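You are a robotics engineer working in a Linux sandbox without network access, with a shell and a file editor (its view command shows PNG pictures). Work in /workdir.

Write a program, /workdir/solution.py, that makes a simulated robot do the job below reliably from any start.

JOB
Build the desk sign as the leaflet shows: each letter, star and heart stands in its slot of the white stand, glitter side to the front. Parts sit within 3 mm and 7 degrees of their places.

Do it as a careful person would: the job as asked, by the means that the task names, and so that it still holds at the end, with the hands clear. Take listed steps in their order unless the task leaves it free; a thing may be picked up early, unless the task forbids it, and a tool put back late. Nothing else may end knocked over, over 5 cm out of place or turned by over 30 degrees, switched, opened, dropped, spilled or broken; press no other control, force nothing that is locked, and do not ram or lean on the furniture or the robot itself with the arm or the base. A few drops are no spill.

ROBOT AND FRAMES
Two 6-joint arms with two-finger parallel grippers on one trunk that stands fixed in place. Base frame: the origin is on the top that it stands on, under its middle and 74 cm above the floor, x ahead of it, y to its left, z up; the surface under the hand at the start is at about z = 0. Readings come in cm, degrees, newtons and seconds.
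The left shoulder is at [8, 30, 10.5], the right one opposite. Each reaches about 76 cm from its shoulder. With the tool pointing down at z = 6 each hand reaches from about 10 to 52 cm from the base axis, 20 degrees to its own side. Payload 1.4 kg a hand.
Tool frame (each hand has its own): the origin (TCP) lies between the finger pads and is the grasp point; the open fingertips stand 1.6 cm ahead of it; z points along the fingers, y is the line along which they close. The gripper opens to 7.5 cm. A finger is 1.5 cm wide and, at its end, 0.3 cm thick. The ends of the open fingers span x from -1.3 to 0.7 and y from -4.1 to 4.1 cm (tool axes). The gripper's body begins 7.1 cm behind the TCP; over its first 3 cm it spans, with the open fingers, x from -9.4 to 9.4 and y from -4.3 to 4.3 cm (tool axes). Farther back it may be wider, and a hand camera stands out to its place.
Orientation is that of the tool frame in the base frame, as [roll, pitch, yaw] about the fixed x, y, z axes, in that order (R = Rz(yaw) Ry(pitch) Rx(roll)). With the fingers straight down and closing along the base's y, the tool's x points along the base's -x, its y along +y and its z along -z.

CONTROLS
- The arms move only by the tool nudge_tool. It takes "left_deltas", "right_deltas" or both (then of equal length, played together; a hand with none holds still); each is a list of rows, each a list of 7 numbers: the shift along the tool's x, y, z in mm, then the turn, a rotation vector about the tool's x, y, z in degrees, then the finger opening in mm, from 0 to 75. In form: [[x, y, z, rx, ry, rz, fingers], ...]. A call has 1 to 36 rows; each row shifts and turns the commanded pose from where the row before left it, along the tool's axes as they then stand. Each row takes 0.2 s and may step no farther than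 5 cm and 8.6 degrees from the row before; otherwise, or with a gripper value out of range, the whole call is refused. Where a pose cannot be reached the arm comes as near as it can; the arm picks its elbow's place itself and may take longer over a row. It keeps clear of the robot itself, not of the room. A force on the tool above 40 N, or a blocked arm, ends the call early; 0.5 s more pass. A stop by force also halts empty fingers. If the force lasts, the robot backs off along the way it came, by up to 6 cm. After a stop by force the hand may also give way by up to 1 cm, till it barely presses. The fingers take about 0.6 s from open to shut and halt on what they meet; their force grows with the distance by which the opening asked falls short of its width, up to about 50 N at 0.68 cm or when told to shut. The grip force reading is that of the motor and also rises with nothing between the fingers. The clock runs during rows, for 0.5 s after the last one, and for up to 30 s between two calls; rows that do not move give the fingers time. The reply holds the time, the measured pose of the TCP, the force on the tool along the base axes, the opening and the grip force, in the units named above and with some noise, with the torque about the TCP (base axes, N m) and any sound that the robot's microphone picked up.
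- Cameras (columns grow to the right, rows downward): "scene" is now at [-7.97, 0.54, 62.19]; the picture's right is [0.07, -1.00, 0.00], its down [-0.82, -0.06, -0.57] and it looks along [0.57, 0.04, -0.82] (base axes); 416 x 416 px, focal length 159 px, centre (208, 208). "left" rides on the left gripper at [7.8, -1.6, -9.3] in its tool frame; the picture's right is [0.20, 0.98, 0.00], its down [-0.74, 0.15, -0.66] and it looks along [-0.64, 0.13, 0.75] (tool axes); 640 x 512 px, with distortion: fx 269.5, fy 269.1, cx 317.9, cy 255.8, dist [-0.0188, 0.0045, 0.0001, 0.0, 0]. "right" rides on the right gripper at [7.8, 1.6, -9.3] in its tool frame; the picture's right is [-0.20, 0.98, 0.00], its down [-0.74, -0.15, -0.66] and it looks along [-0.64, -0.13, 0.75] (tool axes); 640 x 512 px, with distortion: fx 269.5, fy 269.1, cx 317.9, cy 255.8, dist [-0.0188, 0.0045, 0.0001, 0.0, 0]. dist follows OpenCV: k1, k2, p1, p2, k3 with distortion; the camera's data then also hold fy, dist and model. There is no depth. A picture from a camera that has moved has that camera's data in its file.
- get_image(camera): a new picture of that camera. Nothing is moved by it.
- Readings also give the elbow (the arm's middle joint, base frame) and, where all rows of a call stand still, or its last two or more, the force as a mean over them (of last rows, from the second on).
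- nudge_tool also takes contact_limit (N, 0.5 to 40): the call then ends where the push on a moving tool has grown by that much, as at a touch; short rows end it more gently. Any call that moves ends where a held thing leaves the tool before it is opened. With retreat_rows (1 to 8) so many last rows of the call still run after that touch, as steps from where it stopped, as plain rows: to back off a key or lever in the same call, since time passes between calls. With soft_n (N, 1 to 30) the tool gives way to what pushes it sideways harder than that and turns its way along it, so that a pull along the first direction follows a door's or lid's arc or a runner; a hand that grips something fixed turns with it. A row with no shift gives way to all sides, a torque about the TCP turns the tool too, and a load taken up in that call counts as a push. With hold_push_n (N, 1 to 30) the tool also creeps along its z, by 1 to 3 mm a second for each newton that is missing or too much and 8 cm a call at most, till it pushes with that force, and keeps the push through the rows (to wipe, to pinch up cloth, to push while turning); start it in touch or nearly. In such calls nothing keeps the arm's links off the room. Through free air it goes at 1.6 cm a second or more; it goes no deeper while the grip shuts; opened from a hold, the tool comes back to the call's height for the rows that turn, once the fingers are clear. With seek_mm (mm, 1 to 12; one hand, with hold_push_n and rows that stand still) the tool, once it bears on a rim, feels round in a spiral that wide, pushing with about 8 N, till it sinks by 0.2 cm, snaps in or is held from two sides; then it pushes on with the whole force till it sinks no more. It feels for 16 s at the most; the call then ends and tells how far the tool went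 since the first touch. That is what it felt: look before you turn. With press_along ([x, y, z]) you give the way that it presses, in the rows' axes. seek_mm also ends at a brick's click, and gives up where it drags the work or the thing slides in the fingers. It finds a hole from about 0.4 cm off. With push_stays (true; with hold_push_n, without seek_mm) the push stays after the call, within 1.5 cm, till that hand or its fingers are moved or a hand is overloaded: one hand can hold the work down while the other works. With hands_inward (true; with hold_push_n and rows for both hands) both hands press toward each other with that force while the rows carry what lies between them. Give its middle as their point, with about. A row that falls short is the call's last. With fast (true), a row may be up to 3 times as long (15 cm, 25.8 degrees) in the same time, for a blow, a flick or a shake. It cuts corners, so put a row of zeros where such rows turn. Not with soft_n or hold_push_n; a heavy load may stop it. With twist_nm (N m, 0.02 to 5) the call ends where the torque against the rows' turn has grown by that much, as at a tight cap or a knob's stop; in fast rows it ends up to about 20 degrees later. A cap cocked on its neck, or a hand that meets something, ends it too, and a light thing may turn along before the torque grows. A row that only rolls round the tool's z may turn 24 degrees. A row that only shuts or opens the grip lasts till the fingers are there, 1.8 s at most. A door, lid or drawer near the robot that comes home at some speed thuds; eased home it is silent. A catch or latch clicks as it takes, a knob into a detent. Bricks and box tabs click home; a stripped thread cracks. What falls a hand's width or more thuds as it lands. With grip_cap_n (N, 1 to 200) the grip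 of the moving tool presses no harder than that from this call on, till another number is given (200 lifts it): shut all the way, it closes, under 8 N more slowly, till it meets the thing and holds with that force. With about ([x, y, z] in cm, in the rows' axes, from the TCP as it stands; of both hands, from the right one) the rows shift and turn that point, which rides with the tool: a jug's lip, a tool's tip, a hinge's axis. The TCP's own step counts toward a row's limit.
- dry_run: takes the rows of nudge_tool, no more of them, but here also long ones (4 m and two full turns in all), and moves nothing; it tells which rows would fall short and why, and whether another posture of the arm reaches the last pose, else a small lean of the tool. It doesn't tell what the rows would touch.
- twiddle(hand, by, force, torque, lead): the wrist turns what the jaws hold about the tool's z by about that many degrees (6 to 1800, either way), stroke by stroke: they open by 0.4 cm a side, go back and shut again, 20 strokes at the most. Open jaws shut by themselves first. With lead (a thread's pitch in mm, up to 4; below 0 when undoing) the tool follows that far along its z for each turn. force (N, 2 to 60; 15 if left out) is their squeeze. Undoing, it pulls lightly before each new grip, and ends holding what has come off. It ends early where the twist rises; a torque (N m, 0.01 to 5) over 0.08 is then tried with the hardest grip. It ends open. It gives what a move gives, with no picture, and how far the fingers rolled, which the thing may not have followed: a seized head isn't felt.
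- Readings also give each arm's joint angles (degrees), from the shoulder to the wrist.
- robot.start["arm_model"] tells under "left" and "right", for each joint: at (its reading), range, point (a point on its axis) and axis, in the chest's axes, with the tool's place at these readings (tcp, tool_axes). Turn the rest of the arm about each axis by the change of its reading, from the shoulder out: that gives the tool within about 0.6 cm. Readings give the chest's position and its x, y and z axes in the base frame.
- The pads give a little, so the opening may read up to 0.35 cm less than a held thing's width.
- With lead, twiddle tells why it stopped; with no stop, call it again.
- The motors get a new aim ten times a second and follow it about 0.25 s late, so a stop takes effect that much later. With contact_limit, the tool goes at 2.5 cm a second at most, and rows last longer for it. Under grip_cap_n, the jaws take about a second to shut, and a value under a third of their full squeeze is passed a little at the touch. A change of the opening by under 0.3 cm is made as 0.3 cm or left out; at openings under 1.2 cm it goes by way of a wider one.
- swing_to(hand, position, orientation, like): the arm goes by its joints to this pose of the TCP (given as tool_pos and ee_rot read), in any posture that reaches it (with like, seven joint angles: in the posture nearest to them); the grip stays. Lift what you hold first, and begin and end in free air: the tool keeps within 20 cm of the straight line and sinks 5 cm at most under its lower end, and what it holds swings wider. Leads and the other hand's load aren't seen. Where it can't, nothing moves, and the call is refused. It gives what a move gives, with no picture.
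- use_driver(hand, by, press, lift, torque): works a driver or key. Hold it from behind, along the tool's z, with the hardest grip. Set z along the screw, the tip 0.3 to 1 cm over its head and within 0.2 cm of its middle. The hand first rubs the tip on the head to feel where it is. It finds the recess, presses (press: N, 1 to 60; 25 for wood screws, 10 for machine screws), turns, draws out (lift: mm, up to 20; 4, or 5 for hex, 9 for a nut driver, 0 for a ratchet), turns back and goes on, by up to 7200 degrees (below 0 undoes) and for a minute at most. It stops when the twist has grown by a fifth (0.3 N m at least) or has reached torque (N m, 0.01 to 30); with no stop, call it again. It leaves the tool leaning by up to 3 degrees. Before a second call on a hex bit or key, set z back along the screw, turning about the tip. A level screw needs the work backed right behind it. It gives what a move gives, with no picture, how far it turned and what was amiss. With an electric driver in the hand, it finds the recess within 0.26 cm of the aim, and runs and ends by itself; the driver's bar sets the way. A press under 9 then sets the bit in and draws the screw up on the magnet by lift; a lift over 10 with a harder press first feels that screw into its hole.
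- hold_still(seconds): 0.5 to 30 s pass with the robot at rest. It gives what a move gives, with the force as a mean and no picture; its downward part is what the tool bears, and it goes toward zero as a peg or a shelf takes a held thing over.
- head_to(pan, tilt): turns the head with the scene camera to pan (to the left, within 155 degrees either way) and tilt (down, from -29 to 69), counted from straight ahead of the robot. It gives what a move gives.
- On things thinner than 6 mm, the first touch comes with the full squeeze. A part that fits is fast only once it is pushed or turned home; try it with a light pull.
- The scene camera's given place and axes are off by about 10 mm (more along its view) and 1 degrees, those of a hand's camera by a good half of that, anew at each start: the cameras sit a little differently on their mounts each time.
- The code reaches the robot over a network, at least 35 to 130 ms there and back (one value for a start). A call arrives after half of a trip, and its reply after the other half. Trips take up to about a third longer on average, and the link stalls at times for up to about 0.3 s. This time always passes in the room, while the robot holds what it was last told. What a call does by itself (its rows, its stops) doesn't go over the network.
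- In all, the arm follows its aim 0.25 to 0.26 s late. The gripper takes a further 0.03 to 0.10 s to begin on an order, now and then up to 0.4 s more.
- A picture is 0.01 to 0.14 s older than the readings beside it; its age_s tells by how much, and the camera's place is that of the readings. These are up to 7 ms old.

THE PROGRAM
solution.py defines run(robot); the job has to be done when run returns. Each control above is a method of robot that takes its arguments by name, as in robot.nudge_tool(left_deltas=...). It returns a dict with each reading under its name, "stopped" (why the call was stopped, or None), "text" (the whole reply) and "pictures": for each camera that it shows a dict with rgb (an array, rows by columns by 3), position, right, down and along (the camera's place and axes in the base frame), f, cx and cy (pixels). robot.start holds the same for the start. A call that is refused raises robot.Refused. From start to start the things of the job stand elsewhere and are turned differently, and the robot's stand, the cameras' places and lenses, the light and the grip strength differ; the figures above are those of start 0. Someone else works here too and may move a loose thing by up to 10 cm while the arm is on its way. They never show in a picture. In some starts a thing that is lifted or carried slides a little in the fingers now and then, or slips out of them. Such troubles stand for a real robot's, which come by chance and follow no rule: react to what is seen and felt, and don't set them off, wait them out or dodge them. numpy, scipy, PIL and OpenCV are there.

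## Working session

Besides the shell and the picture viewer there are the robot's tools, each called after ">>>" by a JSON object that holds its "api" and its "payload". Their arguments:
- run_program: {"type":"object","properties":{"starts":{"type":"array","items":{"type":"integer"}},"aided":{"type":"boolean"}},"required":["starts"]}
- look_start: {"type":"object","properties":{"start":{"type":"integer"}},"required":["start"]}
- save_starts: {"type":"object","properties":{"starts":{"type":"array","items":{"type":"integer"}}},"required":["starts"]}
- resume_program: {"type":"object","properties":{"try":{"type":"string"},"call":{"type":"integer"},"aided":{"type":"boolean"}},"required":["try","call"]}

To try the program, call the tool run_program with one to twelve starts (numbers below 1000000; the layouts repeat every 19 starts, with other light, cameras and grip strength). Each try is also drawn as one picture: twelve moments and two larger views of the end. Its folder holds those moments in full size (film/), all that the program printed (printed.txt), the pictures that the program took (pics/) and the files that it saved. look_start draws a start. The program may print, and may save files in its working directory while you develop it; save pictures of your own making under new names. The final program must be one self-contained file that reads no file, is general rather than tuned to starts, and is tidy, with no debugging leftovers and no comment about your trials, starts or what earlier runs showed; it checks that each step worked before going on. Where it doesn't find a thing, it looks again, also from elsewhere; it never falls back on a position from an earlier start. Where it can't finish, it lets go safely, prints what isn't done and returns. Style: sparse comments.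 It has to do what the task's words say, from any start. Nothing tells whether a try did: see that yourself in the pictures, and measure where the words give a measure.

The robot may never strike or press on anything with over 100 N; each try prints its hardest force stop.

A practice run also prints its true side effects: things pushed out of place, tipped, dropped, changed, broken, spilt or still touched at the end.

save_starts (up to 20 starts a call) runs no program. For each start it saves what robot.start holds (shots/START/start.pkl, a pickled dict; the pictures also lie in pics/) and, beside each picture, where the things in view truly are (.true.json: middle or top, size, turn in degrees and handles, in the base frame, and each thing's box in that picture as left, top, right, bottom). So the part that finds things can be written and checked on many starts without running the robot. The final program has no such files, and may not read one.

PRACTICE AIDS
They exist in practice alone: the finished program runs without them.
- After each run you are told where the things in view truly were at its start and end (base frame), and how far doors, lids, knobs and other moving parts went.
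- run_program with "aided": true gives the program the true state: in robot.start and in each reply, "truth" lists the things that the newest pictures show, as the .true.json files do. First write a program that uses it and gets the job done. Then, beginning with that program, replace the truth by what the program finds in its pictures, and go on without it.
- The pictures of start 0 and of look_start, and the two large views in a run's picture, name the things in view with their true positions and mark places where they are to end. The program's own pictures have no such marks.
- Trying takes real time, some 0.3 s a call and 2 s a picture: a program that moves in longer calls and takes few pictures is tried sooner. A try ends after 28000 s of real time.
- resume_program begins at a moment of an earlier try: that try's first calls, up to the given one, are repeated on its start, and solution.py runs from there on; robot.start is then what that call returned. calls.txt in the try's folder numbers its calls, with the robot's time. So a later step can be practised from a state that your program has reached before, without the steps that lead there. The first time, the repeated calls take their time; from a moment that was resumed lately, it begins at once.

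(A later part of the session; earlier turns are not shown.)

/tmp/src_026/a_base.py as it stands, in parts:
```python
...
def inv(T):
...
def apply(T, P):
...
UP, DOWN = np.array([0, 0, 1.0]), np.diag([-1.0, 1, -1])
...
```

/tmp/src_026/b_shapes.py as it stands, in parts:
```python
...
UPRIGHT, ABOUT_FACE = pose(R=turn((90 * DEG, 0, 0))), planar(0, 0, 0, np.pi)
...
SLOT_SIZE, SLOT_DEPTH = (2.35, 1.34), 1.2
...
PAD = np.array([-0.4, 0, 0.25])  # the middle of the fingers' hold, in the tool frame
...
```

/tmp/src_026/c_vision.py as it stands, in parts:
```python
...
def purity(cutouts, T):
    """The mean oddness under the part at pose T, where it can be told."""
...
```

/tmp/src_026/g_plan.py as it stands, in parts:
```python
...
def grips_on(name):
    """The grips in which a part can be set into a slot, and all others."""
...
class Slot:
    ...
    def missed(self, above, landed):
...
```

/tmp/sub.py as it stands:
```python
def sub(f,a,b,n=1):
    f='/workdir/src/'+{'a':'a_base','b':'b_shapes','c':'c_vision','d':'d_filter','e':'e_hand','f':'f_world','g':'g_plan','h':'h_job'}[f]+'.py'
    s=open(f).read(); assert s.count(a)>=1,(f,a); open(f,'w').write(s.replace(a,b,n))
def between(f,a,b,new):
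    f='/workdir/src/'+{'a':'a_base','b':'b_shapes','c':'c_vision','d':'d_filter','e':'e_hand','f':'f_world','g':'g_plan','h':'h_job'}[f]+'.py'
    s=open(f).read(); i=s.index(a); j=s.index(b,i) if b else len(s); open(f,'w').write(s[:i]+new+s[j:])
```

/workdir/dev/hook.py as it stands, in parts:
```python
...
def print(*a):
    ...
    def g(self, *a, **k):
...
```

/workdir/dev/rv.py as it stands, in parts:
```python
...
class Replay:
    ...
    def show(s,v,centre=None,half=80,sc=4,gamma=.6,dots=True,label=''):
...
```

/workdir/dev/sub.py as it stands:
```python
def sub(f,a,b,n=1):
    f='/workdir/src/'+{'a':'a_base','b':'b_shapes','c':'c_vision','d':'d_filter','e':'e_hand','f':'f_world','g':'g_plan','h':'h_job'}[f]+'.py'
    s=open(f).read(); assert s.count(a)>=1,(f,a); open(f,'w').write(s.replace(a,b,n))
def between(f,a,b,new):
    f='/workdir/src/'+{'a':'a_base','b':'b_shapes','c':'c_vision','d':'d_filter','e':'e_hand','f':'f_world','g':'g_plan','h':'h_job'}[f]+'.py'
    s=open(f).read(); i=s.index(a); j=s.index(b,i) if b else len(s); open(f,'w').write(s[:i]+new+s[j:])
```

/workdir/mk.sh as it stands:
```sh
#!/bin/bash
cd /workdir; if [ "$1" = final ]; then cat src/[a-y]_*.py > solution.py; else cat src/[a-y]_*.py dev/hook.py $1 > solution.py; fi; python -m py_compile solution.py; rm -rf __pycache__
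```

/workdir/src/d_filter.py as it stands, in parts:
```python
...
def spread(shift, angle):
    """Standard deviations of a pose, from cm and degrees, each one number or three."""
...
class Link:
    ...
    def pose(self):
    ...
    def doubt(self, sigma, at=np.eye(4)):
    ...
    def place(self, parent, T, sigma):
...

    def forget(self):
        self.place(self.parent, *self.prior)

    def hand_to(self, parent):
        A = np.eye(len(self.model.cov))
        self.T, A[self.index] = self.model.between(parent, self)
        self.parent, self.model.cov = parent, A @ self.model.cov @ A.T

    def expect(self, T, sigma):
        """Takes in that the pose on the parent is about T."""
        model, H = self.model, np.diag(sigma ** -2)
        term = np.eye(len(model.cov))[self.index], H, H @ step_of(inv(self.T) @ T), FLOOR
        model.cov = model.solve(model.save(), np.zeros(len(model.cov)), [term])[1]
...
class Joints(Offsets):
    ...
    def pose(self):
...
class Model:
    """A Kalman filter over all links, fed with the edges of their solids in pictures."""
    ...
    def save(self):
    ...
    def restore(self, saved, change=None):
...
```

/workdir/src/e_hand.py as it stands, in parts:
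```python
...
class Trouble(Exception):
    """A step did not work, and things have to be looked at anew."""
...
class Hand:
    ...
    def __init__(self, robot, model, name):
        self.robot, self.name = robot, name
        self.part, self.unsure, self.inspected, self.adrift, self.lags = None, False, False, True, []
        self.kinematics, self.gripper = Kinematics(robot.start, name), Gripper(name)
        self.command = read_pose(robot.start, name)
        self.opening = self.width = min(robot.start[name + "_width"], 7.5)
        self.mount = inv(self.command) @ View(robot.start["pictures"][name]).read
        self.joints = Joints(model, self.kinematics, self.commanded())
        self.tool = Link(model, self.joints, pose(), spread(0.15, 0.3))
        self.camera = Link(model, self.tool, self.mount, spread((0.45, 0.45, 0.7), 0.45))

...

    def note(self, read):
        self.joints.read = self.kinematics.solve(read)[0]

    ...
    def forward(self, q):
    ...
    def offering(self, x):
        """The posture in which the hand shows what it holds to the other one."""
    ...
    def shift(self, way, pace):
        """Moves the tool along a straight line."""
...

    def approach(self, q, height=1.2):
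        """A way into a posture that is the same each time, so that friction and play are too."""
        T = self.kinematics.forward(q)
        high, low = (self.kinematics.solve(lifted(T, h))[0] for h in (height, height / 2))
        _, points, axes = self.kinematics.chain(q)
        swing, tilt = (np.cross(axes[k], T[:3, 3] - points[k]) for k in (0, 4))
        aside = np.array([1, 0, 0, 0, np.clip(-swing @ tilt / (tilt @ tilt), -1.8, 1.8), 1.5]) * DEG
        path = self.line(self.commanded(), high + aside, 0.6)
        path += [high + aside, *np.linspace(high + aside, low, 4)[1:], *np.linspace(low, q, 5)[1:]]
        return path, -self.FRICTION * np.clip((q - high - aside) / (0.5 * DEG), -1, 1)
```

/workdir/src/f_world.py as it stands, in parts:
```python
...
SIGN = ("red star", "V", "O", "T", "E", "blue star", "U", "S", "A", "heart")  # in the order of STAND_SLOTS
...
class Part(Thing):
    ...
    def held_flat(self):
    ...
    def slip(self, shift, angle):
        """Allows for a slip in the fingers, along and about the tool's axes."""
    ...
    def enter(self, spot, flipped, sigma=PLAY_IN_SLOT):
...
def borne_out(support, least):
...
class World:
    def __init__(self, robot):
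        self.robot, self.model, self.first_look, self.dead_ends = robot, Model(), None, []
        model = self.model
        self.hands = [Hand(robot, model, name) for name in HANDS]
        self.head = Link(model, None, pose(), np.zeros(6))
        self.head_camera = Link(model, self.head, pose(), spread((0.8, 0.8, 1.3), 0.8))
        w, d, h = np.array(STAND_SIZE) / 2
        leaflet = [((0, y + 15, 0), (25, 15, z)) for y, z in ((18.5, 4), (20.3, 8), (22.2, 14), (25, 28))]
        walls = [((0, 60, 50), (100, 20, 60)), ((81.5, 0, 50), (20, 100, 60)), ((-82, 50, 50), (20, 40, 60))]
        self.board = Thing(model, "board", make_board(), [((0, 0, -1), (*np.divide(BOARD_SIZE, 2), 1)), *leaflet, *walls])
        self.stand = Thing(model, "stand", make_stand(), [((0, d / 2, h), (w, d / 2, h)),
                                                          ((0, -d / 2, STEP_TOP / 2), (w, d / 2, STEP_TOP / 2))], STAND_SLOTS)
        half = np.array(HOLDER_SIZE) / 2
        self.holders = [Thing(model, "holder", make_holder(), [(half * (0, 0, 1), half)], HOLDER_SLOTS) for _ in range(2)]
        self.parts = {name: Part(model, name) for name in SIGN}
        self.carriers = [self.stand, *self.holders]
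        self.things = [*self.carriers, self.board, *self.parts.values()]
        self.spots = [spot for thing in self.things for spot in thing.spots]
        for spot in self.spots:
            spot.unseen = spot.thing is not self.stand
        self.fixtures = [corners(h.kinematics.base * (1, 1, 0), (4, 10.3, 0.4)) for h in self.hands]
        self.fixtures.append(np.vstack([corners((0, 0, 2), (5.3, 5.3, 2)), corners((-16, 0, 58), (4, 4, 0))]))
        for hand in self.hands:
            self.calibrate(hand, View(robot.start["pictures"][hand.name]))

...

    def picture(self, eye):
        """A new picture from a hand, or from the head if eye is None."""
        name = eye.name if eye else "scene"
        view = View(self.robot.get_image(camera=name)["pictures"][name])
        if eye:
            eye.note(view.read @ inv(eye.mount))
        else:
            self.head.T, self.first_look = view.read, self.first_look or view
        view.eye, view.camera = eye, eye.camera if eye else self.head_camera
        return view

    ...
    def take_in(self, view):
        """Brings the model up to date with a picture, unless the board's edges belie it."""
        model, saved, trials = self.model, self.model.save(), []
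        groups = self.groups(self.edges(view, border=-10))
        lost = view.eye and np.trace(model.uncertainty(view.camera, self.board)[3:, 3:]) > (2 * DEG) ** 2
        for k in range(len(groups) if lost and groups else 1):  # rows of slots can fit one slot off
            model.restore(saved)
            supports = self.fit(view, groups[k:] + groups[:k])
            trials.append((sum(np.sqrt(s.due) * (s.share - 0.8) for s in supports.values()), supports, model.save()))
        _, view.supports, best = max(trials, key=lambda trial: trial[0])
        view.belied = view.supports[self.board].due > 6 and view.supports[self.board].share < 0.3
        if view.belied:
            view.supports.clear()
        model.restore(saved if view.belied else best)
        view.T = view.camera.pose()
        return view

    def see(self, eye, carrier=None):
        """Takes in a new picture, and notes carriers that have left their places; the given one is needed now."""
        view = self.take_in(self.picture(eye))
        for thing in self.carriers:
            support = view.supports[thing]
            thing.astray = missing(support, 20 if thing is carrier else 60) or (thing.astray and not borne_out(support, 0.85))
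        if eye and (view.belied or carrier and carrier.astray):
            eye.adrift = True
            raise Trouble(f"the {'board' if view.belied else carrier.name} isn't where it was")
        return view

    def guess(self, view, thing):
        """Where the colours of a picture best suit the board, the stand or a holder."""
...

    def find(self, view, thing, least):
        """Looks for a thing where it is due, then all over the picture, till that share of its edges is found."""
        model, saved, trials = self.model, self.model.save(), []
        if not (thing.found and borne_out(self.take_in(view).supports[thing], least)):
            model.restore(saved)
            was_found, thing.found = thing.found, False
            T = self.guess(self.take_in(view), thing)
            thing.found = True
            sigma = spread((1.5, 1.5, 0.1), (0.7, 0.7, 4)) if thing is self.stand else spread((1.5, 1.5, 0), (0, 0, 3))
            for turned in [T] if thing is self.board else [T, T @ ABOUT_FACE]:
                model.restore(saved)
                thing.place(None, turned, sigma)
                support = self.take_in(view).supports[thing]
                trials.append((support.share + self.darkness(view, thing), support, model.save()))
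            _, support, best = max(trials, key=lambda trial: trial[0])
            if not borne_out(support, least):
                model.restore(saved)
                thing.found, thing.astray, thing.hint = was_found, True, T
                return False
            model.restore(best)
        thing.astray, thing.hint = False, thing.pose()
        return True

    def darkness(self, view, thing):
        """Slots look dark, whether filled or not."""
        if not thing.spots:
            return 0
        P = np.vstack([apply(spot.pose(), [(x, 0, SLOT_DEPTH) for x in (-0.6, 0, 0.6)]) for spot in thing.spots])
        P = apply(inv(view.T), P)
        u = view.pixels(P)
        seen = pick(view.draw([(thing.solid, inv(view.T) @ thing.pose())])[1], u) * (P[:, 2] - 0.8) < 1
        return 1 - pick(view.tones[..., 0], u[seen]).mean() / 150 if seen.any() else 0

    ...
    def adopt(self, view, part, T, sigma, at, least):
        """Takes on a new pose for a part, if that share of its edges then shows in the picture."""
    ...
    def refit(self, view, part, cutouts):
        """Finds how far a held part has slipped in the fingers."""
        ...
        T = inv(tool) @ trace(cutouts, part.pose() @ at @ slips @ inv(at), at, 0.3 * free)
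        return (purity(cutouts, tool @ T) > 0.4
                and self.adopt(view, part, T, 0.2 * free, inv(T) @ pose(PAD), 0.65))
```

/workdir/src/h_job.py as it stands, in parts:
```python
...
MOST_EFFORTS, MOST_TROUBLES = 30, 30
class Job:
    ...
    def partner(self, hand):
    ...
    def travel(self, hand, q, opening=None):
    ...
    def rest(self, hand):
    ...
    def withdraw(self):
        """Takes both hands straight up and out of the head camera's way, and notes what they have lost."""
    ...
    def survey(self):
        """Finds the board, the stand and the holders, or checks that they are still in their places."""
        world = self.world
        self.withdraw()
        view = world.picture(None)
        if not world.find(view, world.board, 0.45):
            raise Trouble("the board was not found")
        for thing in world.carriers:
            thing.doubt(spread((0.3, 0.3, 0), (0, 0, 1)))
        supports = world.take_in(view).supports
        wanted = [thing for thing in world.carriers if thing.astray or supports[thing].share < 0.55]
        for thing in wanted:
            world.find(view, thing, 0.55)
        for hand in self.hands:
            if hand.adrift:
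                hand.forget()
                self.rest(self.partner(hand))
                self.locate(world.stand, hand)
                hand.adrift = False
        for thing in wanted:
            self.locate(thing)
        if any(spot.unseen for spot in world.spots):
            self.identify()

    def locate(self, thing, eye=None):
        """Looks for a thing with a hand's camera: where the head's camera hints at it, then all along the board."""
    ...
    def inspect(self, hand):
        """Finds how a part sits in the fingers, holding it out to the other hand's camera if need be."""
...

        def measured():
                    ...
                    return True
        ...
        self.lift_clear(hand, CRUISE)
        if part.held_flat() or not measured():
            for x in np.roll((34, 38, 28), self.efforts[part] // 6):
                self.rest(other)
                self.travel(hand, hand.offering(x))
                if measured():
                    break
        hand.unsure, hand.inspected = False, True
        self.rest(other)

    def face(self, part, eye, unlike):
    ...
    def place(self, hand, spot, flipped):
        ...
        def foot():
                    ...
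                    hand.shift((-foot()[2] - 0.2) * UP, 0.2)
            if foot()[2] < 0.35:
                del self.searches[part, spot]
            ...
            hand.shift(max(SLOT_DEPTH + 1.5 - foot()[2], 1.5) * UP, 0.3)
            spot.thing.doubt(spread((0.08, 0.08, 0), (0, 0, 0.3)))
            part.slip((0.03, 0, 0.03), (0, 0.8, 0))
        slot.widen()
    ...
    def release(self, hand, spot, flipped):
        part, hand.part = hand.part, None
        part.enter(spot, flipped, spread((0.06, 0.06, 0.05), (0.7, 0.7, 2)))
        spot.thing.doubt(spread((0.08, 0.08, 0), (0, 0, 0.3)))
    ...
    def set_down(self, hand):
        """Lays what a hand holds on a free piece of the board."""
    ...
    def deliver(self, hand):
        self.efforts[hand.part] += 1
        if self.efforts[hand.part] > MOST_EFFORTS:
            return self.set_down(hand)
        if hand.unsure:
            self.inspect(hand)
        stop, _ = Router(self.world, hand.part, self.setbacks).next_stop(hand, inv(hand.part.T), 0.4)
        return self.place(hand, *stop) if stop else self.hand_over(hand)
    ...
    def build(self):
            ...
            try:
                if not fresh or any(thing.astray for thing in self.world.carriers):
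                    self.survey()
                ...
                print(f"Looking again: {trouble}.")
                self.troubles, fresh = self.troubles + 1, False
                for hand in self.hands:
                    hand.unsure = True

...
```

```bash
cd /workdir/dev; python - <<'E'
from sub import *
sub('e','''        self.part, self.unsure, self.inspected, self.adrift, self.lags = None, False, False, True, []
''','''        self.part, self.unsure, self.inspected, self.lags = None, False, False, []
''')
between('e','    def forget(self):','    def note(self','')
sub('e','''    def approach(self, q''','''    def strain(self):
        """How far the tool stands above its command."""
        return self.kinematics.forward(self.joints.read)[2, 3] - self.command[2, 3]

    def approach(self, q''')
sub('f','''        self.robot, self.model, self.first_look, self.dead_ends = robot, Model(), None, []
''','''        self.robot, self.model, self.first_look, self.dead_ends, self.confused = robot, Model(), None, [], True
''')
sub('f','''    def picture(self, eye):''','''    def forget(self):
        """Drops what the pictures have told about the arms' errors and about where things are on the table."""
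        self.head_camera.forget()
        for hand in self.hands:
            for link in (hand.joints.parent, hand.joints.steady, hand.joints, hand.tool):
                link.forget()
        for thing in self.things:
            if thing.parent is None:
                thing.found = False
                thing.place(None, thing.T, np.zeros(6))

    def picture(self, eye):''')
sub('f','''        if eye and (view.belied or carrier and carrier.astray):
            eye.adrift = True
            raise Trouble(f"the {'board' if view.belied else carrier.name} isn't where it was")
''','''        if view.belied:
            self.confused = True
            raise Trouble("the board isn't where it was")
        if carrier and carrier.astray:
            raise Trouble(f"the {carrier.name} isn't where it was")
''')
between('f','    def find(self, view, thing, least):','    def darkness','''    def find(self, view, thing, least):
        """Looks for a thing where it is due, then all over the picture. That share of its edges has to show."""
        model, saved, was_found, trials = self.model, self.model.save(), thing.found, []

        def attempt(bonus):
            supports = self.take_in(view).supports
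            due, shares = np.array([supports[t] for t in self.things if thing in (t, t.parent)]).T
            merit = due @ shares / (due.sum() + 1e-6) + self.darkness(view, thing) + bonus
            trials.append((merit, supports[thing], model.save()))
            model.restore(saved)
            return supports[thing]
        if not (was_found and borne_out(attempt(0.05), 0.9)):
            thing.found = False
            thing.hint = self.guess(self.take_in(view), thing)
            thing.found = True
            sigma = spread((1.5, 1.5, 0.1), (0.7, 0.7, 4)) if thing is self.stand else spread((1.5, 1.5, 0), (0, 0, 3))
            for T in [thing.hint] if thing is self.board else [thing.hint, thing.hint @ ABOUT_FACE]:
                model.restore(saved)
                thing.place(None, T, sigma)
                attempt(0)
        _, support, best = max(trials, key=lambda trial: trial[0])
        thing.astray = not borne_out(support, least)
        if thing.astray:
            thing.found = was_found
        else:
            model.restore(best)
            thing.hint = thing.pose()
        return not thing.astray

''')
between('h','''        world = self.world
        self.withdraw()
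        view = world.picture(None)''','''        if any(spot.unseen''','''        world = self.world
        self.withdraw()
        if world.confused:
            world.forget()
        view = world.picture(None)
        if not world.find(view, world.board, 0.45):
            raise Trouble("the board was not found")
        for thing in world.carriers:
            thing.doubt(spread((0.3, 0.3, 0), (0, 0, 1)))
        supports = world.take_in(view).supports
        wanted = [thing for thing in world.carriers if thing.astray or supports[thing].share < 0.55]
        for thing in wanted:
            world.find(view, thing, 0.55)
        for hand in self.hands if world.confused else ():
            self.rest(self.partner(hand))
            self.locate(world.stand, hand)
        for thing in wanted:
            self.locate(thing)
        world.confused = False
''')
sub('h','''        if part.held_flat() or not measured():
            for x in np.roll((34, 38, 28), self.efforts[part] // 6):
                self.rest(other)
                self.travel(hand, hand.offering(x))
                if measured():
                    break
''','''        if part.held_flat() or not measured():
            for x in np.roll((34, 38, 28), self.efforts[part] // 6):
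                self.rest(other)
                self.travel(hand, hand.offering(x))
                if measured():
                    break
            else:
                world.confused = True
''')
between('h','''            if foot()[2] < 0.35:''','''            spot.thing.doubt(spread((0.08, 0.08, 0), (0, 0, 0.3)))
            part.slip(''','''            end = foot()
            if end[2] > 0.68:  # a part that has slid down in the fingers meets the slot's floor early
                hand.shift((hand.strain() + max(SLOT_DEPTH + 1.3 - end[2], 1)) * UP, 0.3)
            if foot()[2] < SLOT_DEPTH - 0.1:
                del self.searches[part, spot]
                return self.release(hand, spot, flipped)
            hand.unsure = abs(end[2] - SLOT_DEPTH) > 0.2
            if hand.inspected or not hand.unsure:
                slot.missed(start[:2], end[:2])
''')
sub('h','''        part, hand.part = hand.part, None
        part.enter(''','''        if abs(hand.strain()) > 0.6:
            hand.shift((hand.strain() - 0.4) * UP, 0.3)
        part, hand.part = hand.part, None
        part.enter(''')
sub('h','''        self.efforts[hand.part] += 1
        if self.efforts[hand.part] > MOST_EFFORTS:
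            return self.set_down(hand)
        if hand.unsure:
            self.inspect(hand)
''','''        if self.efforts[hand.part] >= MOST_EFFORTS:
            return self.set_down(hand)
        if hand.unsure:
            return self.inspect(hand)
        self.efforts[hand.part] += 1
''')
sub('h','''                if not fresh or any(thing.astray for thing in self.world.carriers):''','''                if not fresh or self.world.confused or any(thing.astray for thing in self.world.carriers):''')
sub('h','''                self.troubles, fresh = self.troubles + 1, False
''','''                self.troubles, fresh = self.troubles + 1, False
                self.world.confused |= self.troubles % 5 == 0
''')
E
sed -n 200,344p ../src/g_plan.py
```

```text
            stops = [(self.goal, 0)] if depth == 1 else list(itertools.product(self.free, (0, 1)))
            for grip in self.grips if depth else ():
                first = 1 + LEAN_COSTS[grip[2]] + self.cost(*state, grip) + self.setback(state, grip)
                for stop in stops if first < best[0] else ():
                    if stop != state and first + self.cost(*stop, grip) < best[0]:
                        total = first + self.cost(*stop, grip) + self.detour(stop) + self.onward(stop, depth - 1)[0]
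                        best = min(best, (total, grip), key=lambda option: option[0])
            self.costs[state, depth] = best
        return self.costs[state, depth]

    def setback(self, state, grip):
        """Grips like those that have led to trouble are less welcome."""
        return sum(0.3 * np.exp(-abs(grip[2] - other[2]) / 10) for *where, other in self.setbacks
                   if where == [self.part, state] and other[:2] == grip[:2])

    def detour(self, stop):
        return 0.4 if stop[0].thing is self.world.stand and stop != (self.goal, 0) else 0

    def first_grip(self):
        for depth in (1, 2, 3):
            cost, grip = self.onward((self.part.spot, self.part.flipped), depth)
            if cost < depth + 1.2 or (grip and depth == 3):
                return grip
        return None

    def next_stop(self, hand, T, short=0.0):
        """Where a hand should put the part if it holds it with the tool at T, and the cost from there on.

        It may let go when the part is still short of the slot's bottom by that much.
        """
        options = []
        for stop in itertools.product(self.free, (0, 1)) if abs(T[1, 1]) > 0.9 and T[2, 2] < -0.3 else ():
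            cost = self.cost_at(hand, lifted(stop[0].pose(stop[1]) @ T, short))
            if cost < np.inf:
                options.append((cost + self.detour(stop), stop))
        for depth in (0, 1, 2):
            ranked = [(cost + self.onward(stop, depth)[0], stop) for cost, stop in options]
            cost, stop = min(ranked, key=lambda option: option[0], default=(np.inf, None))
            if cost < np.inf and (cost < depth + 1.6 or depth == 2):
                return stop, cost
        return None, np.inf


class Relay(Router):
    """Finds how to take up a part that lies loose, and how to pass it on till a hand can set it into a slot."""

    def __init__(self, world, part, setbacks):
        super().__init__(world, part, setbacks)
        self.upright, self.others = grips_on(part.name)
        self.partner = dict(zip(world.hands, world.hands[::-1]))

    def fit_together(self, giver, held, grip):
        """Whether the other hand can take a grip while the giver holds on."""
        def swept(hand, grip):
            shut, wide = (hand.gripper.spheres(round(grip.width + extra, 1)) for extra in (0, 1.5))
            return moved_spheres(grip.T, np.vstack([shut, wide, wide[::2] - np.r_[3 * INWARD, 0]]))
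        return (INWARD @ held.T[:3, :3].T @ grip.T[:3, :3] @ INWARD < 0.5
                and sphere_gap(swept(giver, held), swept(self.partner[giver], grip)) > 0.8)

    def finishers(self, giver, held):
        """Grips of the other hand in which it can go on to a slot, the best first."""
        taker = self.partner[giver]
        if taker not in self.costs:
            ranked = [(grip.cost + self.next_stop(taker, grip.T)[1], grip) for grip in self.upright]
            self.costs[taker] = [grip for cost, grip in sorted(ranked, key=lambda r: r[0]) if cost < np.inf]
        return (grip for grip in self.costs[taker] if self.fit_together(giver, held, grip))

    def loose_grips(self):
        """Cost, hand, grip and opening for each way to reach the part as it lies."""
        space = functools.cache(lambda hand, opening: Space(self.world, hand, opening, [self.part], alone=True))
        tried = [grip for part, state, grip in self.setbacks if part is self.part and state is None]
        for hand, grip in itertools.product(self.world.hands, self.upright + self.others):
            T = self.part.pose() @ grip.T
            way = -T[:3, :3] @ INWARD
            if way[2] < 0.3:
                continue
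            spare = min(hand.solve(pose(shift) @ T)[1] for shift in (0 * way, 6 * way, 3 * UP)) / DEG
            for back, room in itertools.product((0, 0.2, 0.4), (2, 1.2)) if spare > 3 else ():
                opening = round(min(grip.width + room, 7.5), 1)
                gaps = (space(hand, opening).gap(hand.solve(pose((back + d) * way) @ T)[0]) for d in (0, 0.7, 2.5, 5))
                if next(gaps) > 0.08 and (gap := min(gaps)) > 0.25:
                    cost = grip.cost + back + (2 - room) / 3 + 0.1 * max(0, 9 - spare) + max(0, 0.7 - gap) + 1 - way[2]
                    cost += sum(0.5 * np.exp(-np.linalg.norm(step_of(inv(old.T) @ grip.T) * (1, 1, 1, 3, 3, 3))) for old in tried)
                    yield cost, hand, grip._replace(T=grip.T @ pose(-back * INWARD)), opening
                    break

    def ranked_grips(self):
        """Hand, grip and opening for taking up the part; each hand-over that would have to follow counts against it."""
        ranked = []
        for cost, hand, grip, opening in sorted(self.loose_grips(), key=lambda option: option[0])[:200]:
            if not self.next_stop(hand, grip.T)[0]:
                cost += 0.8 if any(self.finishers(hand, grip)) else 1.6
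            ranked.append((cost, (hand, grip, opening)))
        return [plan for _, plan in sorted(ranked, key=lambda option: option[0])]

    def passes(self, giver):
        """The other hand's grips that bring the part on, each with a posture in which the giver can offer it."""
        held, taker = Grip(inv(self.part.T), giver.width, 0), self.partner[giver]
        between = (grip for grip in sorted(self.others, key=lambda grip: grip.cost) if apply(grip.T, PAD)[2] < 2.2
                   and self.fit_together(giver, held, grip) and any(self.finishers(taker, grip)))
        for grip in itertools.chain(itertools.islice(self.finishers(giver, held), 10), itertools.islice(between, 20)):
            for q in itertools.islice(self.meetings(giver, grip), 3):
                yield grip, q

    def meetings(self, giver, grip):
        rng, taker, options = np.random.default_rng(len(self.setbacks)), self.partner[giver], []
        places = np.c_[rng.uniform((18, -14, 17), (42, 14, 28), (4000, 3)), Rotation.random(4000, rng).as_rotvec()]
        for T in steps(places) @ pose(-self.part.middle):
            tools = {giver: T @ inv(self.part.T), taker: T @ grip.T}
            pointing = max(tool[2, 2] for tool in tools.values())
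            if pointing < 0.2:
                spare = min(hand.solve(tool @ pose(-back * INWARD))[1] for hand, tool in tools.items() for back in (0, 8))
                if spare > 5 * DEG:
                    options.append((pointing - min(spare / DEG, 15) / 15, [hand.solve(tool)[0] for hand, tool in tools.items()]))
        for _, postures in sorted(options, key=lambda option: option[0]):
            arms, grippers = [], []
            for hand, q in zip((giver, taker), postures):
                T, arm = hand.skeleton(q)
                arms.append(arm)
                grippers.append(moved_spheres(T, hand.gripper.spheres(4.0)))
            gaps = [sphere_gap(arms[0], np.vstack([arms[1], grippers[1]])), sphere_gap(arms[1], grippers[0]),
                    self.spaces[giver].gap(postures[0]) - 2, self.spaces[taker].gap(postures[1]) - 2]
            if min(gaps) > 2:
                yield postures[0]


class Slot:
    """Where a slot may truly lie, given the places at which a tab came down on its rim."""

    GRID = np.stack(np.meshgrid(*[np.linspace(-0.4, 0.4, 41)] * 2), -1)

    def __init__(self):
        self.rounds, self.chances, self.drifts = 0, np.ones(self.GRID.shape[:2]), []

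    def missed(self, above, landed):
        self.drifts.append(landed - above)
        self.chances *= 1 - 0.8 * np.exp(-np.sum((self.GRID - 0.3 * above - 0.7 * landed) ** 2, 2) / 0.09 ** 2)

    def widen(self):
        self.rounds, self.chances, self.drifts = self.rounds + 1, self.chances ** 0.6, self.drifts[-3:]

    def aim(self):
        odds = self.chances * (1 + np.sum((self.GRID / (0.2, 0.14) / (1 + self.rounds / 3)) ** 2, 2)) ** -3
        best = self.GRID.reshape(-1, 2)[cv2.GaussianBlur(odds, (0, 0), 3).argmax()]
        return best - 0.7 * np.clip(np.sum(self.drifts, 0) / (len(self.drifts) + 1), -0.15, 0.15)
```

```bash
cd /workdir; ./mk.sh dev/x9.py; cd dev; export OMP_NUM_THREADS=1 OPENBLAS_NUM_THREADS=1; (timeout 570 python mock.py 14 > /tmp/m1.txt 2>&1 &); timeout 570 python mock.py 6 > /tmp/m2.txt 2>&1; sleep 5; tail -15 /tmp/m1.txt /tmp/m2.txt | cut -c1-200; tail -n 15 /tmp/m1.txt; tail -n 15 /tmp/m2.txt
```

```text
   MOCK E seated [ 0.03 -0.97 -1.74]
[202] Looking again: the holder isn't where it was.
   MOCK E seated [ 0.79 -0.79 -1.28]
   MOCK red star seated [ 0.45  0.39 -1.4 ]
   MOCK blue star seated [ 1.07  0.71 -1.74]
[328] Looking again: the stand isn't where it was.
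   MOCK U seated [ 1.63  1.23 -2.04]
   MOCK S seated [ 0.22  0.85 -1.53]
   MOCK S seated [-0.67  0.5  -0.91]
[436] Looking again: the board isn't where it was.
   MOCK A seated [ 1.47  1.71 -3.58]
   MOCK heart seated [ 0.46 -0.5  -3.44]
[525] The sign is built.
[525] real 138 cpu 137 {'survey': 5, 'pick': 14, 'land': 24, 'inspect': 3, 'confirm': 2}
MOCK result all done 269tail: option used in invalid context -- 1
```

```bash
sleep 20; for f in /tmp/m1.txt /tmp/m2.txt; do echo == $f; grep -v seated $f | cut -c1-200; done
```

```text
== /tmp/m1.txt
[84] Looking again: the board isn't where it was.
[202] Looking again: the holder isn't where it was.
[328] Looking again: the stand isn't where it was.
[436] Looking again: the board isn't where it was.
[525] The sign is built.
[525] real 138 cpu 137 {'survey': 5, 'pick': 14, 'land': 24, 'inspect': 3, 'confirm': 2}
MOCK result all done 269
== /tmp/m2.txt
```

```bash
pgrep -f mock.py; grep -v 'foot\|settled' /tmp/mock6/log.txt | grep 'PRINT\|BUMP\|PICK\|PLACE\|seated\|!!\|SURVEY\|CONFIRM\|RECOVER\|examin\|GATHER\|PASS\|INSPECT' | cut -c1-120 | head -70
```

```text
[0] SURVEY [False, False, False]
[34] PICK V right 0 10 from 11 t=14
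[47] PLACE V 1 0
[62]   seated [-0.07 -0.12  0.   -0.06  0.03  0.02]
[62] PICK O right 0 15 from 14 t=19
[75] PLACE O 14 1
[79] PRINT Looking again: the holder isn't where it was.
[79] SURVEY [False, np.True_, False]
[87] INSPECT True
[104] PRINT Looking again: the board isn't where it was.
[104] SURVEY [False, False, False]
[129] INSPECT True
[142] PLACE O 2 0
[158]   seated [-0.21 -0.01 -0.19 -0.   -0.22  2.53]
[158] PICK T left 0 15 from 19 t=52
[173] PLACE T 3 0
[189]   seated [-0.01  0.05  0.04  0.07 -0.08  0.17]
[189] PICK E left 1 0 from 15 t=59
[202] PLACE E 4 0
[219]   seated [-0.01  0.01  0.01  0.05  0.08 -0.41]
[219] BUMP holder 6 2.9246179820438227
[219] PICK red star right 1 15 from 13 t=64
[224] PRINT Looking again: the holder isn't where it was.
[224] SURVEY [False, np.True_, False]
[231] PICK red star left 0 20 from 13 t=72
[247] INSPECT True
[259] PLACE red star 19 1
[275]   seated [-0.08  0.13  0.    0.03  0.    0.65]
[275] PICK red star left 1 15 from 19 t=81
[289] PLACE red star 0 0
[292] PRINT Looking again: the board isn't where it was.
[292] SURVEY [False, False, False]
[314] INSPECT True
[327] PLACE red star 0 0
[342]   seated [ 0.1  -0.04  0.15 -0.03  0.12  0.14]
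[342] PICK blue star left 0 15 from 16 t=107
[355] PLACE blue star 5 0
[372]   seated [-0.07  0.14 -0.13  0.06 -0.01  0.42]
[372] PICK U left 1 15 from 17 t=112
[385] BUMP stand 6 1.924273190852572
[385] PLACE U 6 0
[388] PRINT Looking again: the stand isn't where it was.
[388] SURVEY [np.True_, False, False]
[410] INSPECT True
[423] PLACE U 6 0
[440]   seated [ 0.06 -0.04  0.07 -0.03  0.09  0.09]
[440] PICK S right 0 15 from 10 t=138
[455] PLACE S 7 0
[472]   seated [ 0.01 -0.03  0.05 -0.06 -0.07 -0.12]
[472] PICK A left 1 15 from 18 t=145
[487] PLACE A 8 0
[506]   seated [ 0.13  0.02 -0.06  0.04 -0.12 -0.15]
[506] PICK heart right 0 25 from 12 t=152
[511] PRINT Looking again: the holder isn't where it was.
[511] SURVEY [False, np.True_, False]
[518] PICK heart right 0 25 from 12 t=157
[524] CONFIRM heart
[527] PRINT Looking again: the board isn't where it was.
[527] SURVEY [False, False, False]
[553] PICK heart right 1 15 from 12 t=173
[568] PLACE heart 13 0
[586]   seated [ 0.17  0.11  0.12  0.08  0.14 -0.07]
[586] PICK heart left 0 20 from 13 t=177
[601] PLACE heart 9 0
[619]   seated [-0.12  0.05  0.11  0.03  0.04  0.03]
[619] CONFIRM O
[628] PRINT Looking again: the O isn't in its slot.
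[628] SURVEY [False, False, False]
[631] RECOVER O [26.34  8.66  8.63]
[632]   examine [28.07  8.61  7.63]
```

```bash
cd /workdir; tail -n 22 /tmp/mock6/log.txt | cut -c1-170; awk -F'[][]' '$2>=75 && $2<=158' /tmp/mock6/log.txt | grep -v 'scene\|settled' | cut -c1-170; ls -lt --time-style=full-iso /tmp/mock6 | head -4
```

```text
[1542]   seated [ 0.05 -0.05  0.06  0.02  0.03  0.26]
[1542] AUDIT
[1542] CONFIRM O
[1545]   v410 left sta:70/0.97 hol:150/0.98 boa:21/0.95 !T:80/0.13 
[1545] CONFIRM T
[1548]   v411 left sta:69/0.95 hol:145/0.98 boa:26/1.00 !T:80/0.13 
[1551]   v412 left sta:76/0.94 hol:169/1.00 boa:22/1.00 !V:69/0.40 !T:64/0.20 
[1554]   v413 left sta:72/0.96 hol:68/0.96 boa:18/0.92 !T:73/0.13 
[1554] PRINT Looking again: the T isn't in its slot.
[1554] SURVEY [False, False, False]
[1557]   v414 scene sta:107/0.96 hol:141/0.97 hol:81/0.86 boa:47/1.00 
[1557]   find board True [33.83  9.  ] -90
[1557]   v414 scene sta:109/0.93 hol:134/0.98 hol:63/0.84 boa:49/1.00 
[1557] RECOVER T [30.2  12.16  8.72]
[1558]   v415 scene sta:109/0.94 hol:128/0.98 hol:76/0.83 boa:49/1.00 
[1558]   examine [30.2  12.16  2.  ]
[1558]   examined False False
[1561]   v416 left sta:91/0.95 hol:84/0.98 boa:21/1.00 
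[1561]   examine [28.58 10.27  7.74]
[1564]   v417 left sta:87/0.98 hol:170/1.00 boa:19/1.00 !V:69/0.39 
[1569]   v418 right sta:72/0.93 hol:169/0.99 boa:26/0.97 !V:50/0.33 
[1574]   v419 left sta:66/0.89 hol:17/1.00 hol:86/1.00 boa:22/0.95 !V:41/0.40 
[75]   v021 right hol:59/1.00 boa:7/1.00 O:12/0.92 | grip d [ 0.   -0.   -0.01  0.  ] sd [0.58 0.41 0.7 ] 
[75] BUMP foot 4.5 4.27582310938078
[75] PLACE O 14 1
[79]   v022 right boa:21/0.59 O:20/0.91 !sta:15/0.02 !hol:113/0.02 !red:55/0.00 !S:56/0.00 !hea:47/0.02 | grip d [-0.    0.    0.01  0.01] sd [0.6  0.42 0.72] 
[79] PRINT Looking again: the holder isn't where it was.
[79] SURVEY [False, np.True_, False]
[84]   find board True [33.91  9.05] -90
[84]   find holder True [ 28.15 -20.33] -91
[87]   v024 left sta:14/1.00 hol:137/1.00 boa:16/1.00 | grip d [ 0. -0. -0. -0.] sd [0.6  0.42 0.72] 
[87]   find holder True [ 28.13 -20.41] -90
[87] INSPECT True
[94]   v025 left hol:75/0.97 boa:11/0.63 !O:47/0.00 | grip d [-0. -0. -0.  0.] sd [0.6  0.42 0.72] 
[94]   v025 left hol:75/0.97 boa:11/0.71 !O:86/0.40 | grip d [-0. -0. -0.  0.] sd [4.62 3.46 4.06] 
[94]   refit False [0. 0. 0. 0. 0. 0.]
[97]   v026 left hol:82/0.94 boa:13/0.72 !O:37/0.00 | grip d [ 0. -0. -0. -0.] sd [0.6  0.42 0.72] 
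[97]   v026 left hol:80/0.98 boa:12/0.85 O:95/0.67 | grip d [ 1.64  0.6   1.62 -2.06] sd [1.26 1.26 0.85] 
[97]   refit True [ 37.92   0.69 -20.39  -0.11  -0.35   0.07]
[100]   v027 left hol:94/0.98 boa:16/0.89 O:83/0.47 | grip d [0.   0.07 0.07 0.01] sd [1.21 1.22 0.67] 
[100]   v027 left hol:94/0.99 boa:16/0.89 O:88/0.52 | grip d [ 1.67  0.02 -1.   -0.44] sd [1.29 1.28 0.82] 
[100]   refit False [0. 0. 0. 0. 0. 0.]
[103]   v028 left boa:17/1.00 O:112/0.62 | grip d [ 0.07  0.07 -0.1  -0.02] sd [1.18 1.18 0.58] 
[103]   v028 left boa:18/1.00 O:110/0.60 | grip d [ 0.9   0.02 -1.66  0.12] sd [1.34 1.28 0.85] 
[103]   refit False [0. 0. 0. 0. 0. 0.]
[104]   v029 right  | grip d [0. 0. 0. 0.] sd [1.18 1.18 0.58] 
[104] PRINT Looking again: the board isn't where it was.
[104] SURVEY [False, False, False]
[110]   find board True [34.97  8.79] -90
[110]   find stand True [30.95  8.48] 44
[110]   find holder True [ 29.49 -20.31] -90
[110]   find holder True [29.17 38.24] -90
[113]   v031 left sta:227/0.99 hol:99/0.99 boa:16/1.00 O:10/1.00 | grip d [-0.    0.   -0.01 -0.06] sd [1.18 1.18 0.55] 
[113]   find stand True [30.89  8.59] 44
[118]   v032 right sta:199/0.93 hol:86/0.99 boa:23/1.00 !O:26/0.11 | grip d [-1.16  0.02  0.87 -0.23] sd [1.13 1.12 0.5 ] 
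[118]   find stand True [30.55  7.74] 46
[123]   v033 left sta:209/1.00 hol:88/0.99 boa:19/1.00 O:25/1.00 | grip d [-0.06 -0.    0.02 -0.12] sd [1.12 1.11 0.49] 
[123]   find stand True [30.64  7.72] 45
[126]   v034 left sta:7/1.00 hol:136/1.00 boa:17/1.00 O:66/0.70 | grip d [-0.18  0.03  0.06 -0.07] sd [1.12 1.11 0.48] 
[126]   find holder True [ 29.52 -21.08] -89
[129]   v035 left sta:35/1.00 hol:86/0.99 boa:20/1.00 | grip d [-0.01 -0.   -0.    0.01] sd [1.12 1.11 0.48] 
[129]   find holder True [28.63 37.84] -89
[129] INSPECT True
[136]   v036 left hol:76/1.00 boa:14/0.90 !O:88/0.02 | grip d [-0. -0.  0. -0.] sd [1.12 1.11 0.48] 
[136]   v036 left hol:76/1.00 boa:14/1.00 O:29/0.86 | grip d [ 0.26  0.02 -0.16  0.73] sd [1.6  1.64 1.06] 
[136]   refit True [-25.64  -0.08  24.48  -0.03   4.25  -0.04]
[139]   v037 left hol:28/0.97 boa:17/1.00 O:57/0.91 | grip d [ 0.42  0.02 -0.26 -0.54] sd [1.51 1.59 0.76] 
[140]   v038 right sta:197/0.47 hol:86/0.97 !boa:22/0.37 !O:12/0.16 | grip d [-4.   -0.13 -3.69 -1.03] sd [0.85 0.66 0.64] 
[142] PLACE O 2 0
[145]   v039 right sta:131/0.98 hol:99/0.98 boa:25/1.00 O:6/0.27 | grip d [0.43 0.   0.76 0.07] sd [0.84 0.66 0.66] 
[148]   v040 right sta:97/0.99 hol:91/0.98 boa:22/1.00 | grip d [0.87 0.03 0.18 0.05] sd [0.83 0.66 0.68] 
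[149]     foot [ 0.22 -0.16 16.77  0.06  0.06  0.15] cmd-read [-0.04 -0.61 -0.21] F [0, 0, 0] w 1.1
[150]   v041 right sta:89/0.99 hol:90/0.97 boa:22/1.00 | grip d [0.51 0.02 0.11 0.03] sd [0.82 0.67 0.69] 
[151]     foot [-1.28 -0.39 17.09 -0.16  0.2  -0.21] cmd-read [ 0.45 -0.44 -0.33] F [0, 0, 0] w 1.1
[152]     foot [ 0.1  -0.36 17.4   0.07 -0.02 -0.05] cmd-read [-0.22 -0.68 -0.7 ] F [0, 0, 0] w 1.1
[153]     foot [ 0.25 -0.21  3.69  0.16  0.01 -0.03] cmd-read [-0.14 -0.89 -0.44] F [0, 0, 0] w 1.1
[154]     foot [-1.51 -0.78 -2.39  0.08  0.33 -0.07] cmd-read [ 0.65  0.56 -0.07] F [0, 0, 0] w 1.1
[158]   v042 right sta:113/1.00 hol:96/0.98 boa:22/1.00 
[158]   seated [-0.21 -0.01 -0.19 -0.   -0.22  2.53]
[158] PICK T left 0 15 from 19 t=52
total 556784
-rw-r--r-- 1 agent agent   82109 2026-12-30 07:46:53.697958044 +0000 log.txt
-rw-r--r-- 1 agent agent 1382344 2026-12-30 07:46:53.697958044 +0000 v419.pkl
-rw-r--r-- 1 agent agent 1382345 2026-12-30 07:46:52.359710384 +0000 v418.pkl
```

```bash
cd /workdir/dev; rm -rf /tmp/mock6 /tmp/mock14; python - <<'E'
from sub import *
sub('f','''        return (purity(cutouts, tool @ T) > 0.4
                and self.adopt(''','''        centre, half = part.boxes[0]
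        return ((np.abs(apply(inv(T), PAD) - centre) < half + 0.8).all() and purity(cutouts, tool @ T) > 0.4
                and self.adopt(''')
E
cat > t1.py <<'E'
from lib import *
for n in SIGN:
    p=Part(Model(),n);c,h=p.boxes[0];u,o=grips_on(n)
    m=np.array([(np.abs(apply(g.T,PAD)-c)-h).max() for g in u+o]);print(n,m.max().round(2),(m>.5).sum(),len(m))
E
python t1.py; cd ..; ./mk.sh dev/x9.py; df -h /workdir | tail -1
```

```text
red star 0.83 252 908
V 0.83 180 680
O 0.83 240 876
T 0.83 336 1156
E 0.83 216 860
blue star 0.83 252 908
U 0.83 216 824
S 0.83 312 1152
A 0.83 168 744
heart 0.83 336 1192
/dev/vda        252G   18G   64G  22% /
```

```bash
cd /workdir; sed -i 's/< half + 0.8).all() and purity/< half + 1.2).all() and purity/' src/f_world.py; ./mk.sh dev/x9.py; rm -rf runs/021_* runs/022_* runs/024_* runs/025_* 2>/dev/null
```

```text
(no output)
```

>>> {"api": "run_program", "payload": {"starts": [139,128,134], "aided": true}}

```text
start 139: the program ran to its end; ended at 930 s after 549 calls; force stops 0; side effects: none; picture: runs/028_start139/film.png
truly, at the start (base frame, cm): sign stand middle [30.2, 8.8, 3.9], turned 44.0 degrees; standing star middle [24.0, -16.7, 4.1], turned -90.0 degrees; standing v letter middle [33.0, -20.3, 4.0], turned -90.0 degrees; standing o letter middle [24.0, -23.9, 4.2], turned -90.0 degrees; standing t letter middle [24.0, 35.1, 4.0], turned 90.0 degrees; standing e letter middle [33.0, 45.5, 4.0], turned -90.0 degrees; standing star middle [33.0, 38.7, 4.1], turned -90.0 degrees; standing u letter middle [33.0, 31.9, 4.1], turned 90.0 degrees; standing s letter middle [33.0, -13.5, 4.1], turned 90.0 degrees; standing heart middle [33.0, -27.1, 3.9], turned -90.0 degrees; letter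 holder middle [28.5, 38.7, 1.7], turned -90.0 degrees; letter holder middle [28.5, -20.3, 1.7], turned -90.0 degrees; work board middle [34.0, 9.2, 0.4], turned -90.0 degrees; sign leaflet middle [62.6, 11.1, 13.3], turned -91.0 degrees
truly, at the end (base frame, cm): sign stand middle [30.2, 8.8, 3.9], turned 44.0 degrees; standing star middle [19.2, 1.5, 8.6], turned 44.0 degrees; standing v letter middle [22.9, 5.1, 8.5], turned 44.0 degrees; standing o letter middle [26.7, 8.7, 8.7], turned 44.0 degrees; standing t letter middle [30.4, 12.3, 8.5], turned 44.0 degrees; standing e letter middle [34.1, 16.0, 8.5], turned 44.0 degrees; standing star middle [37.9, 19.6, 8.6], turned 44.0 degrees; standing u letter middle [26.5, 1.4, 4.6], turned 44.0 degrees; standing s letter middle [30.2, 5.1, 4.6], turned 45.0 degrees; standing a letter middle [34.0, 8.7, 4.6], turned 44.0 degrees; standing heart middle [37.7, 12.3, 4.4], turned 44.0 degrees; letter holder middle [28.7, 38.7, 1.7], turned -90.0 degrees; letter holder middle [28.6, -20.3, 1.7], turned -90.0 degrees; work board middle [34.0, 9.2, 0.4], turned -90.0 degrees; sign leaflet middle [62.6, 11.1, 13.3], turned -91.0 degrees
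[79] Looking again: the board isn't where it was.
[202] Looking again: the holder isn't where it was.
[335] Looking again: the stand isn't where it was.
[450] Looking again: the board isn't where it was.
[549] The sign is built.
[549] real 1041 cpu 124 {'survey': 5, 'pick': 14, 'land': 26, 'inspect': 3, 'confirm': 3}

start 128: the program ran to its end; ended at 1016 s after 626 calls; force stops 0; side effects: none; picture: runs/028_start128/film.png
truly, at the start (base frame, cm): sign stand middle [27.0, 9.2, 3.9], turned -90.0 degrees; standing star middle [24.0, -16.7, 4.1], turned -90.0 degrees; standing v letter middle [33.0, -20.3, 4.0], turned -90.0 degrees; standing o letter middle [24.0, -23.9, 4.2], turned -90.0 degrees; standing t letter middle [24.0, 35.1, 4.0], turned 90.0 degrees; standing e letter middle [33.0, 45.5, 4.0], turned -90.0 degrees; standing star middle [33.0, 38.7, 4.1], turned -90.0 degrees; standing u letter middle [33.0, 31.9, 4.1], turned 90.0 degrees; standing s letter middle [33.0, -13.5, 4.1], turned 90.0 degrees; standing heart middle [33.0, -27.1, 3.9], turned -90.0 degrees; letter holder middle [28.5, 38.7, 1.7], turned -90.0 degrees; letter holder middle [28.5, -20.3, 1.7], turned -90.0 degrees; work board middle [34.0, 9.2, 0.4], turned -90.0 degrees; sign leaflet middle [62.5, 9.2, 13.3], turned -90.0 degrees
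truly, at the end (base frame, cm): sign stand middle [27.0, 9.2, 3.9], turned -90.0 degrees; standing star middle [29.4, 22.2, 8.6], turned -90.0 degrees; standing v letter middle [29.4, 17.0, 8.5], turned -90.0 degrees; standing o letter middle [29.4, 11.8, 8.7], turned -90.0 degrees; standing t letter middle [29.4, 6.6, 8.5], turned -90.0 degrees; standing e letter middle [29.4, 1.4, 8.5], turned -90.0 degrees; standing star middle [29.4, -3.8, 8.6], turned -90.0 degrees; standing u letter middle [24.3, 17.0, 4.6], turned -90.0 degrees; standing s letter middle [24.3, 11.8, 4.6], turned -90.0 degrees; standing a letter middle [24.3, 6.6, 4.6], turned -90.0 degrees; standing heart middle [24.3, 1.4, 4.4], turned -90.0 degrees; letter holder middle [28.5, 38.7, 1.7], turned -90.0 degrees; letter holder middle [28.8, -20.3, 1.7], turned -89.0 degrees; work board middle [34.0, 9.2, 0.4], turned -90.0 degrees; sign leaflet middle [62.5, 9.2, 13.3], turned -90.0 degrees
[122] Looking again: the O wasn't gripped.
[145] Looking again: the O wasn't gripped.
[151] Looking again: the stand isn't where it was.
[175] Looking again: the O wasn't gripped.
[194] Looking again: the stand isn't where it was.
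[378] Looking again: the holder isn't where it was.
[421] Looking again: the stand isn't where it was.
[626] The sign is built.
[626] real 1109 cpu 145 {'survey': 8, 'pick': 18, 'land': 28, 'confirm': 7, 'inspect': 2}

start 134: the program ran to its end; ended at 1009 s after 604 calls; force stops 0; side effects: none; picture: runs/028_start134/film.png
truly, at the start (base frame, cm): sign stand middle [30.8, 13.9, 3.8], turned -34.0 degrees; standing star middle [29.0, -11.7, 4.1], turned -90.0 degrees; standing v letter middle [38.0, -15.3, 4.0], turned -90.0 degrees; standing o letter middle [29.0, -18.9, 4.2], turned -90.0 degrees; standing t letter middle [29.0, 40.1, 4.0], turned 90.0 degrees; standing e letter middle [38.0, 50.5, 4.0], turned -90.0 degrees; standing star middle [38.0, 43.7, 4.1], turned -90.0 degrees; standing u letter middle [38.0, 36.9, 4.1], turned 90.0 degrees; standing s letter middle [38.0, -8.5, 4.1], turned 90.0 degrees; standing a letter middle [29.0, 47.3, 4.1], turned -90.0 degrees; standing heart middle [38.0, -22.1, 3.9], turned -90.0 degrees; letter holder middle [33.5, 43.7, 1.7], turned -90.0 degrees; letter holder middle [33.5, -15.3, 1.7], turned -90.0 degrees; work board middle [39.0, 14.2, 0.4], turned -90.0 degrees
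truly, at the end (base frame, cm): sign stand middle [30.8, 13.9, 3.8], turned -34.0 degrees; standing star middle [21.4, 23.2, 8.4], turned -34.0 degrees; standing v letter middle [25.7, 20.3, 8.4], turned -34.0 degrees; standing o letter middle [30.0, 17.4, 8.6], turned -34.0 degrees; standing t letter middle [34.3, 14.5, 8.5], turned -34.0 degrees; standing e letter middle [38.6, 11.5, 8.5], turned -34.0 degrees; standing star middle [42.9, 8.6, 8.6], turned -34.0 degrees; standing u letter middle [22.8, 16.0, 4.4], turned -34.0 degrees; standing s letter middle [27.1, 13.1, 4.5], turned -34.0 degrees; standing a letter middle [31.4, 10.2, 4.5], turned -34.0 degrees; standing heart middle [35.7, 7.3, 4.4], turned -34.0 degrees; letter holder middle [33.5, 43.7, 1.7], turned -90.0 degrees; letter holder middle [33.4, -15.3, 1.7], turned -90.0 degrees; work board middle [39.0, 14.2, 0.4], turned -90.0 degrees; sign leaflet middle [67.5, 14.2, 13.3], turned -90.0 degrees
[82] Looking again: the board isn't where it was.
[195] Looking again: the holder isn't where it was.
[309] Looking again: the stand isn't where it was.
[417] Looking again: the board isn't where it was.
[604] The sign is built.
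[604] real 1128 cpu 138 {'survey': 5, 'pick': 17, 'land': 32, 'inspect': 2, 'confirm': 3}
```

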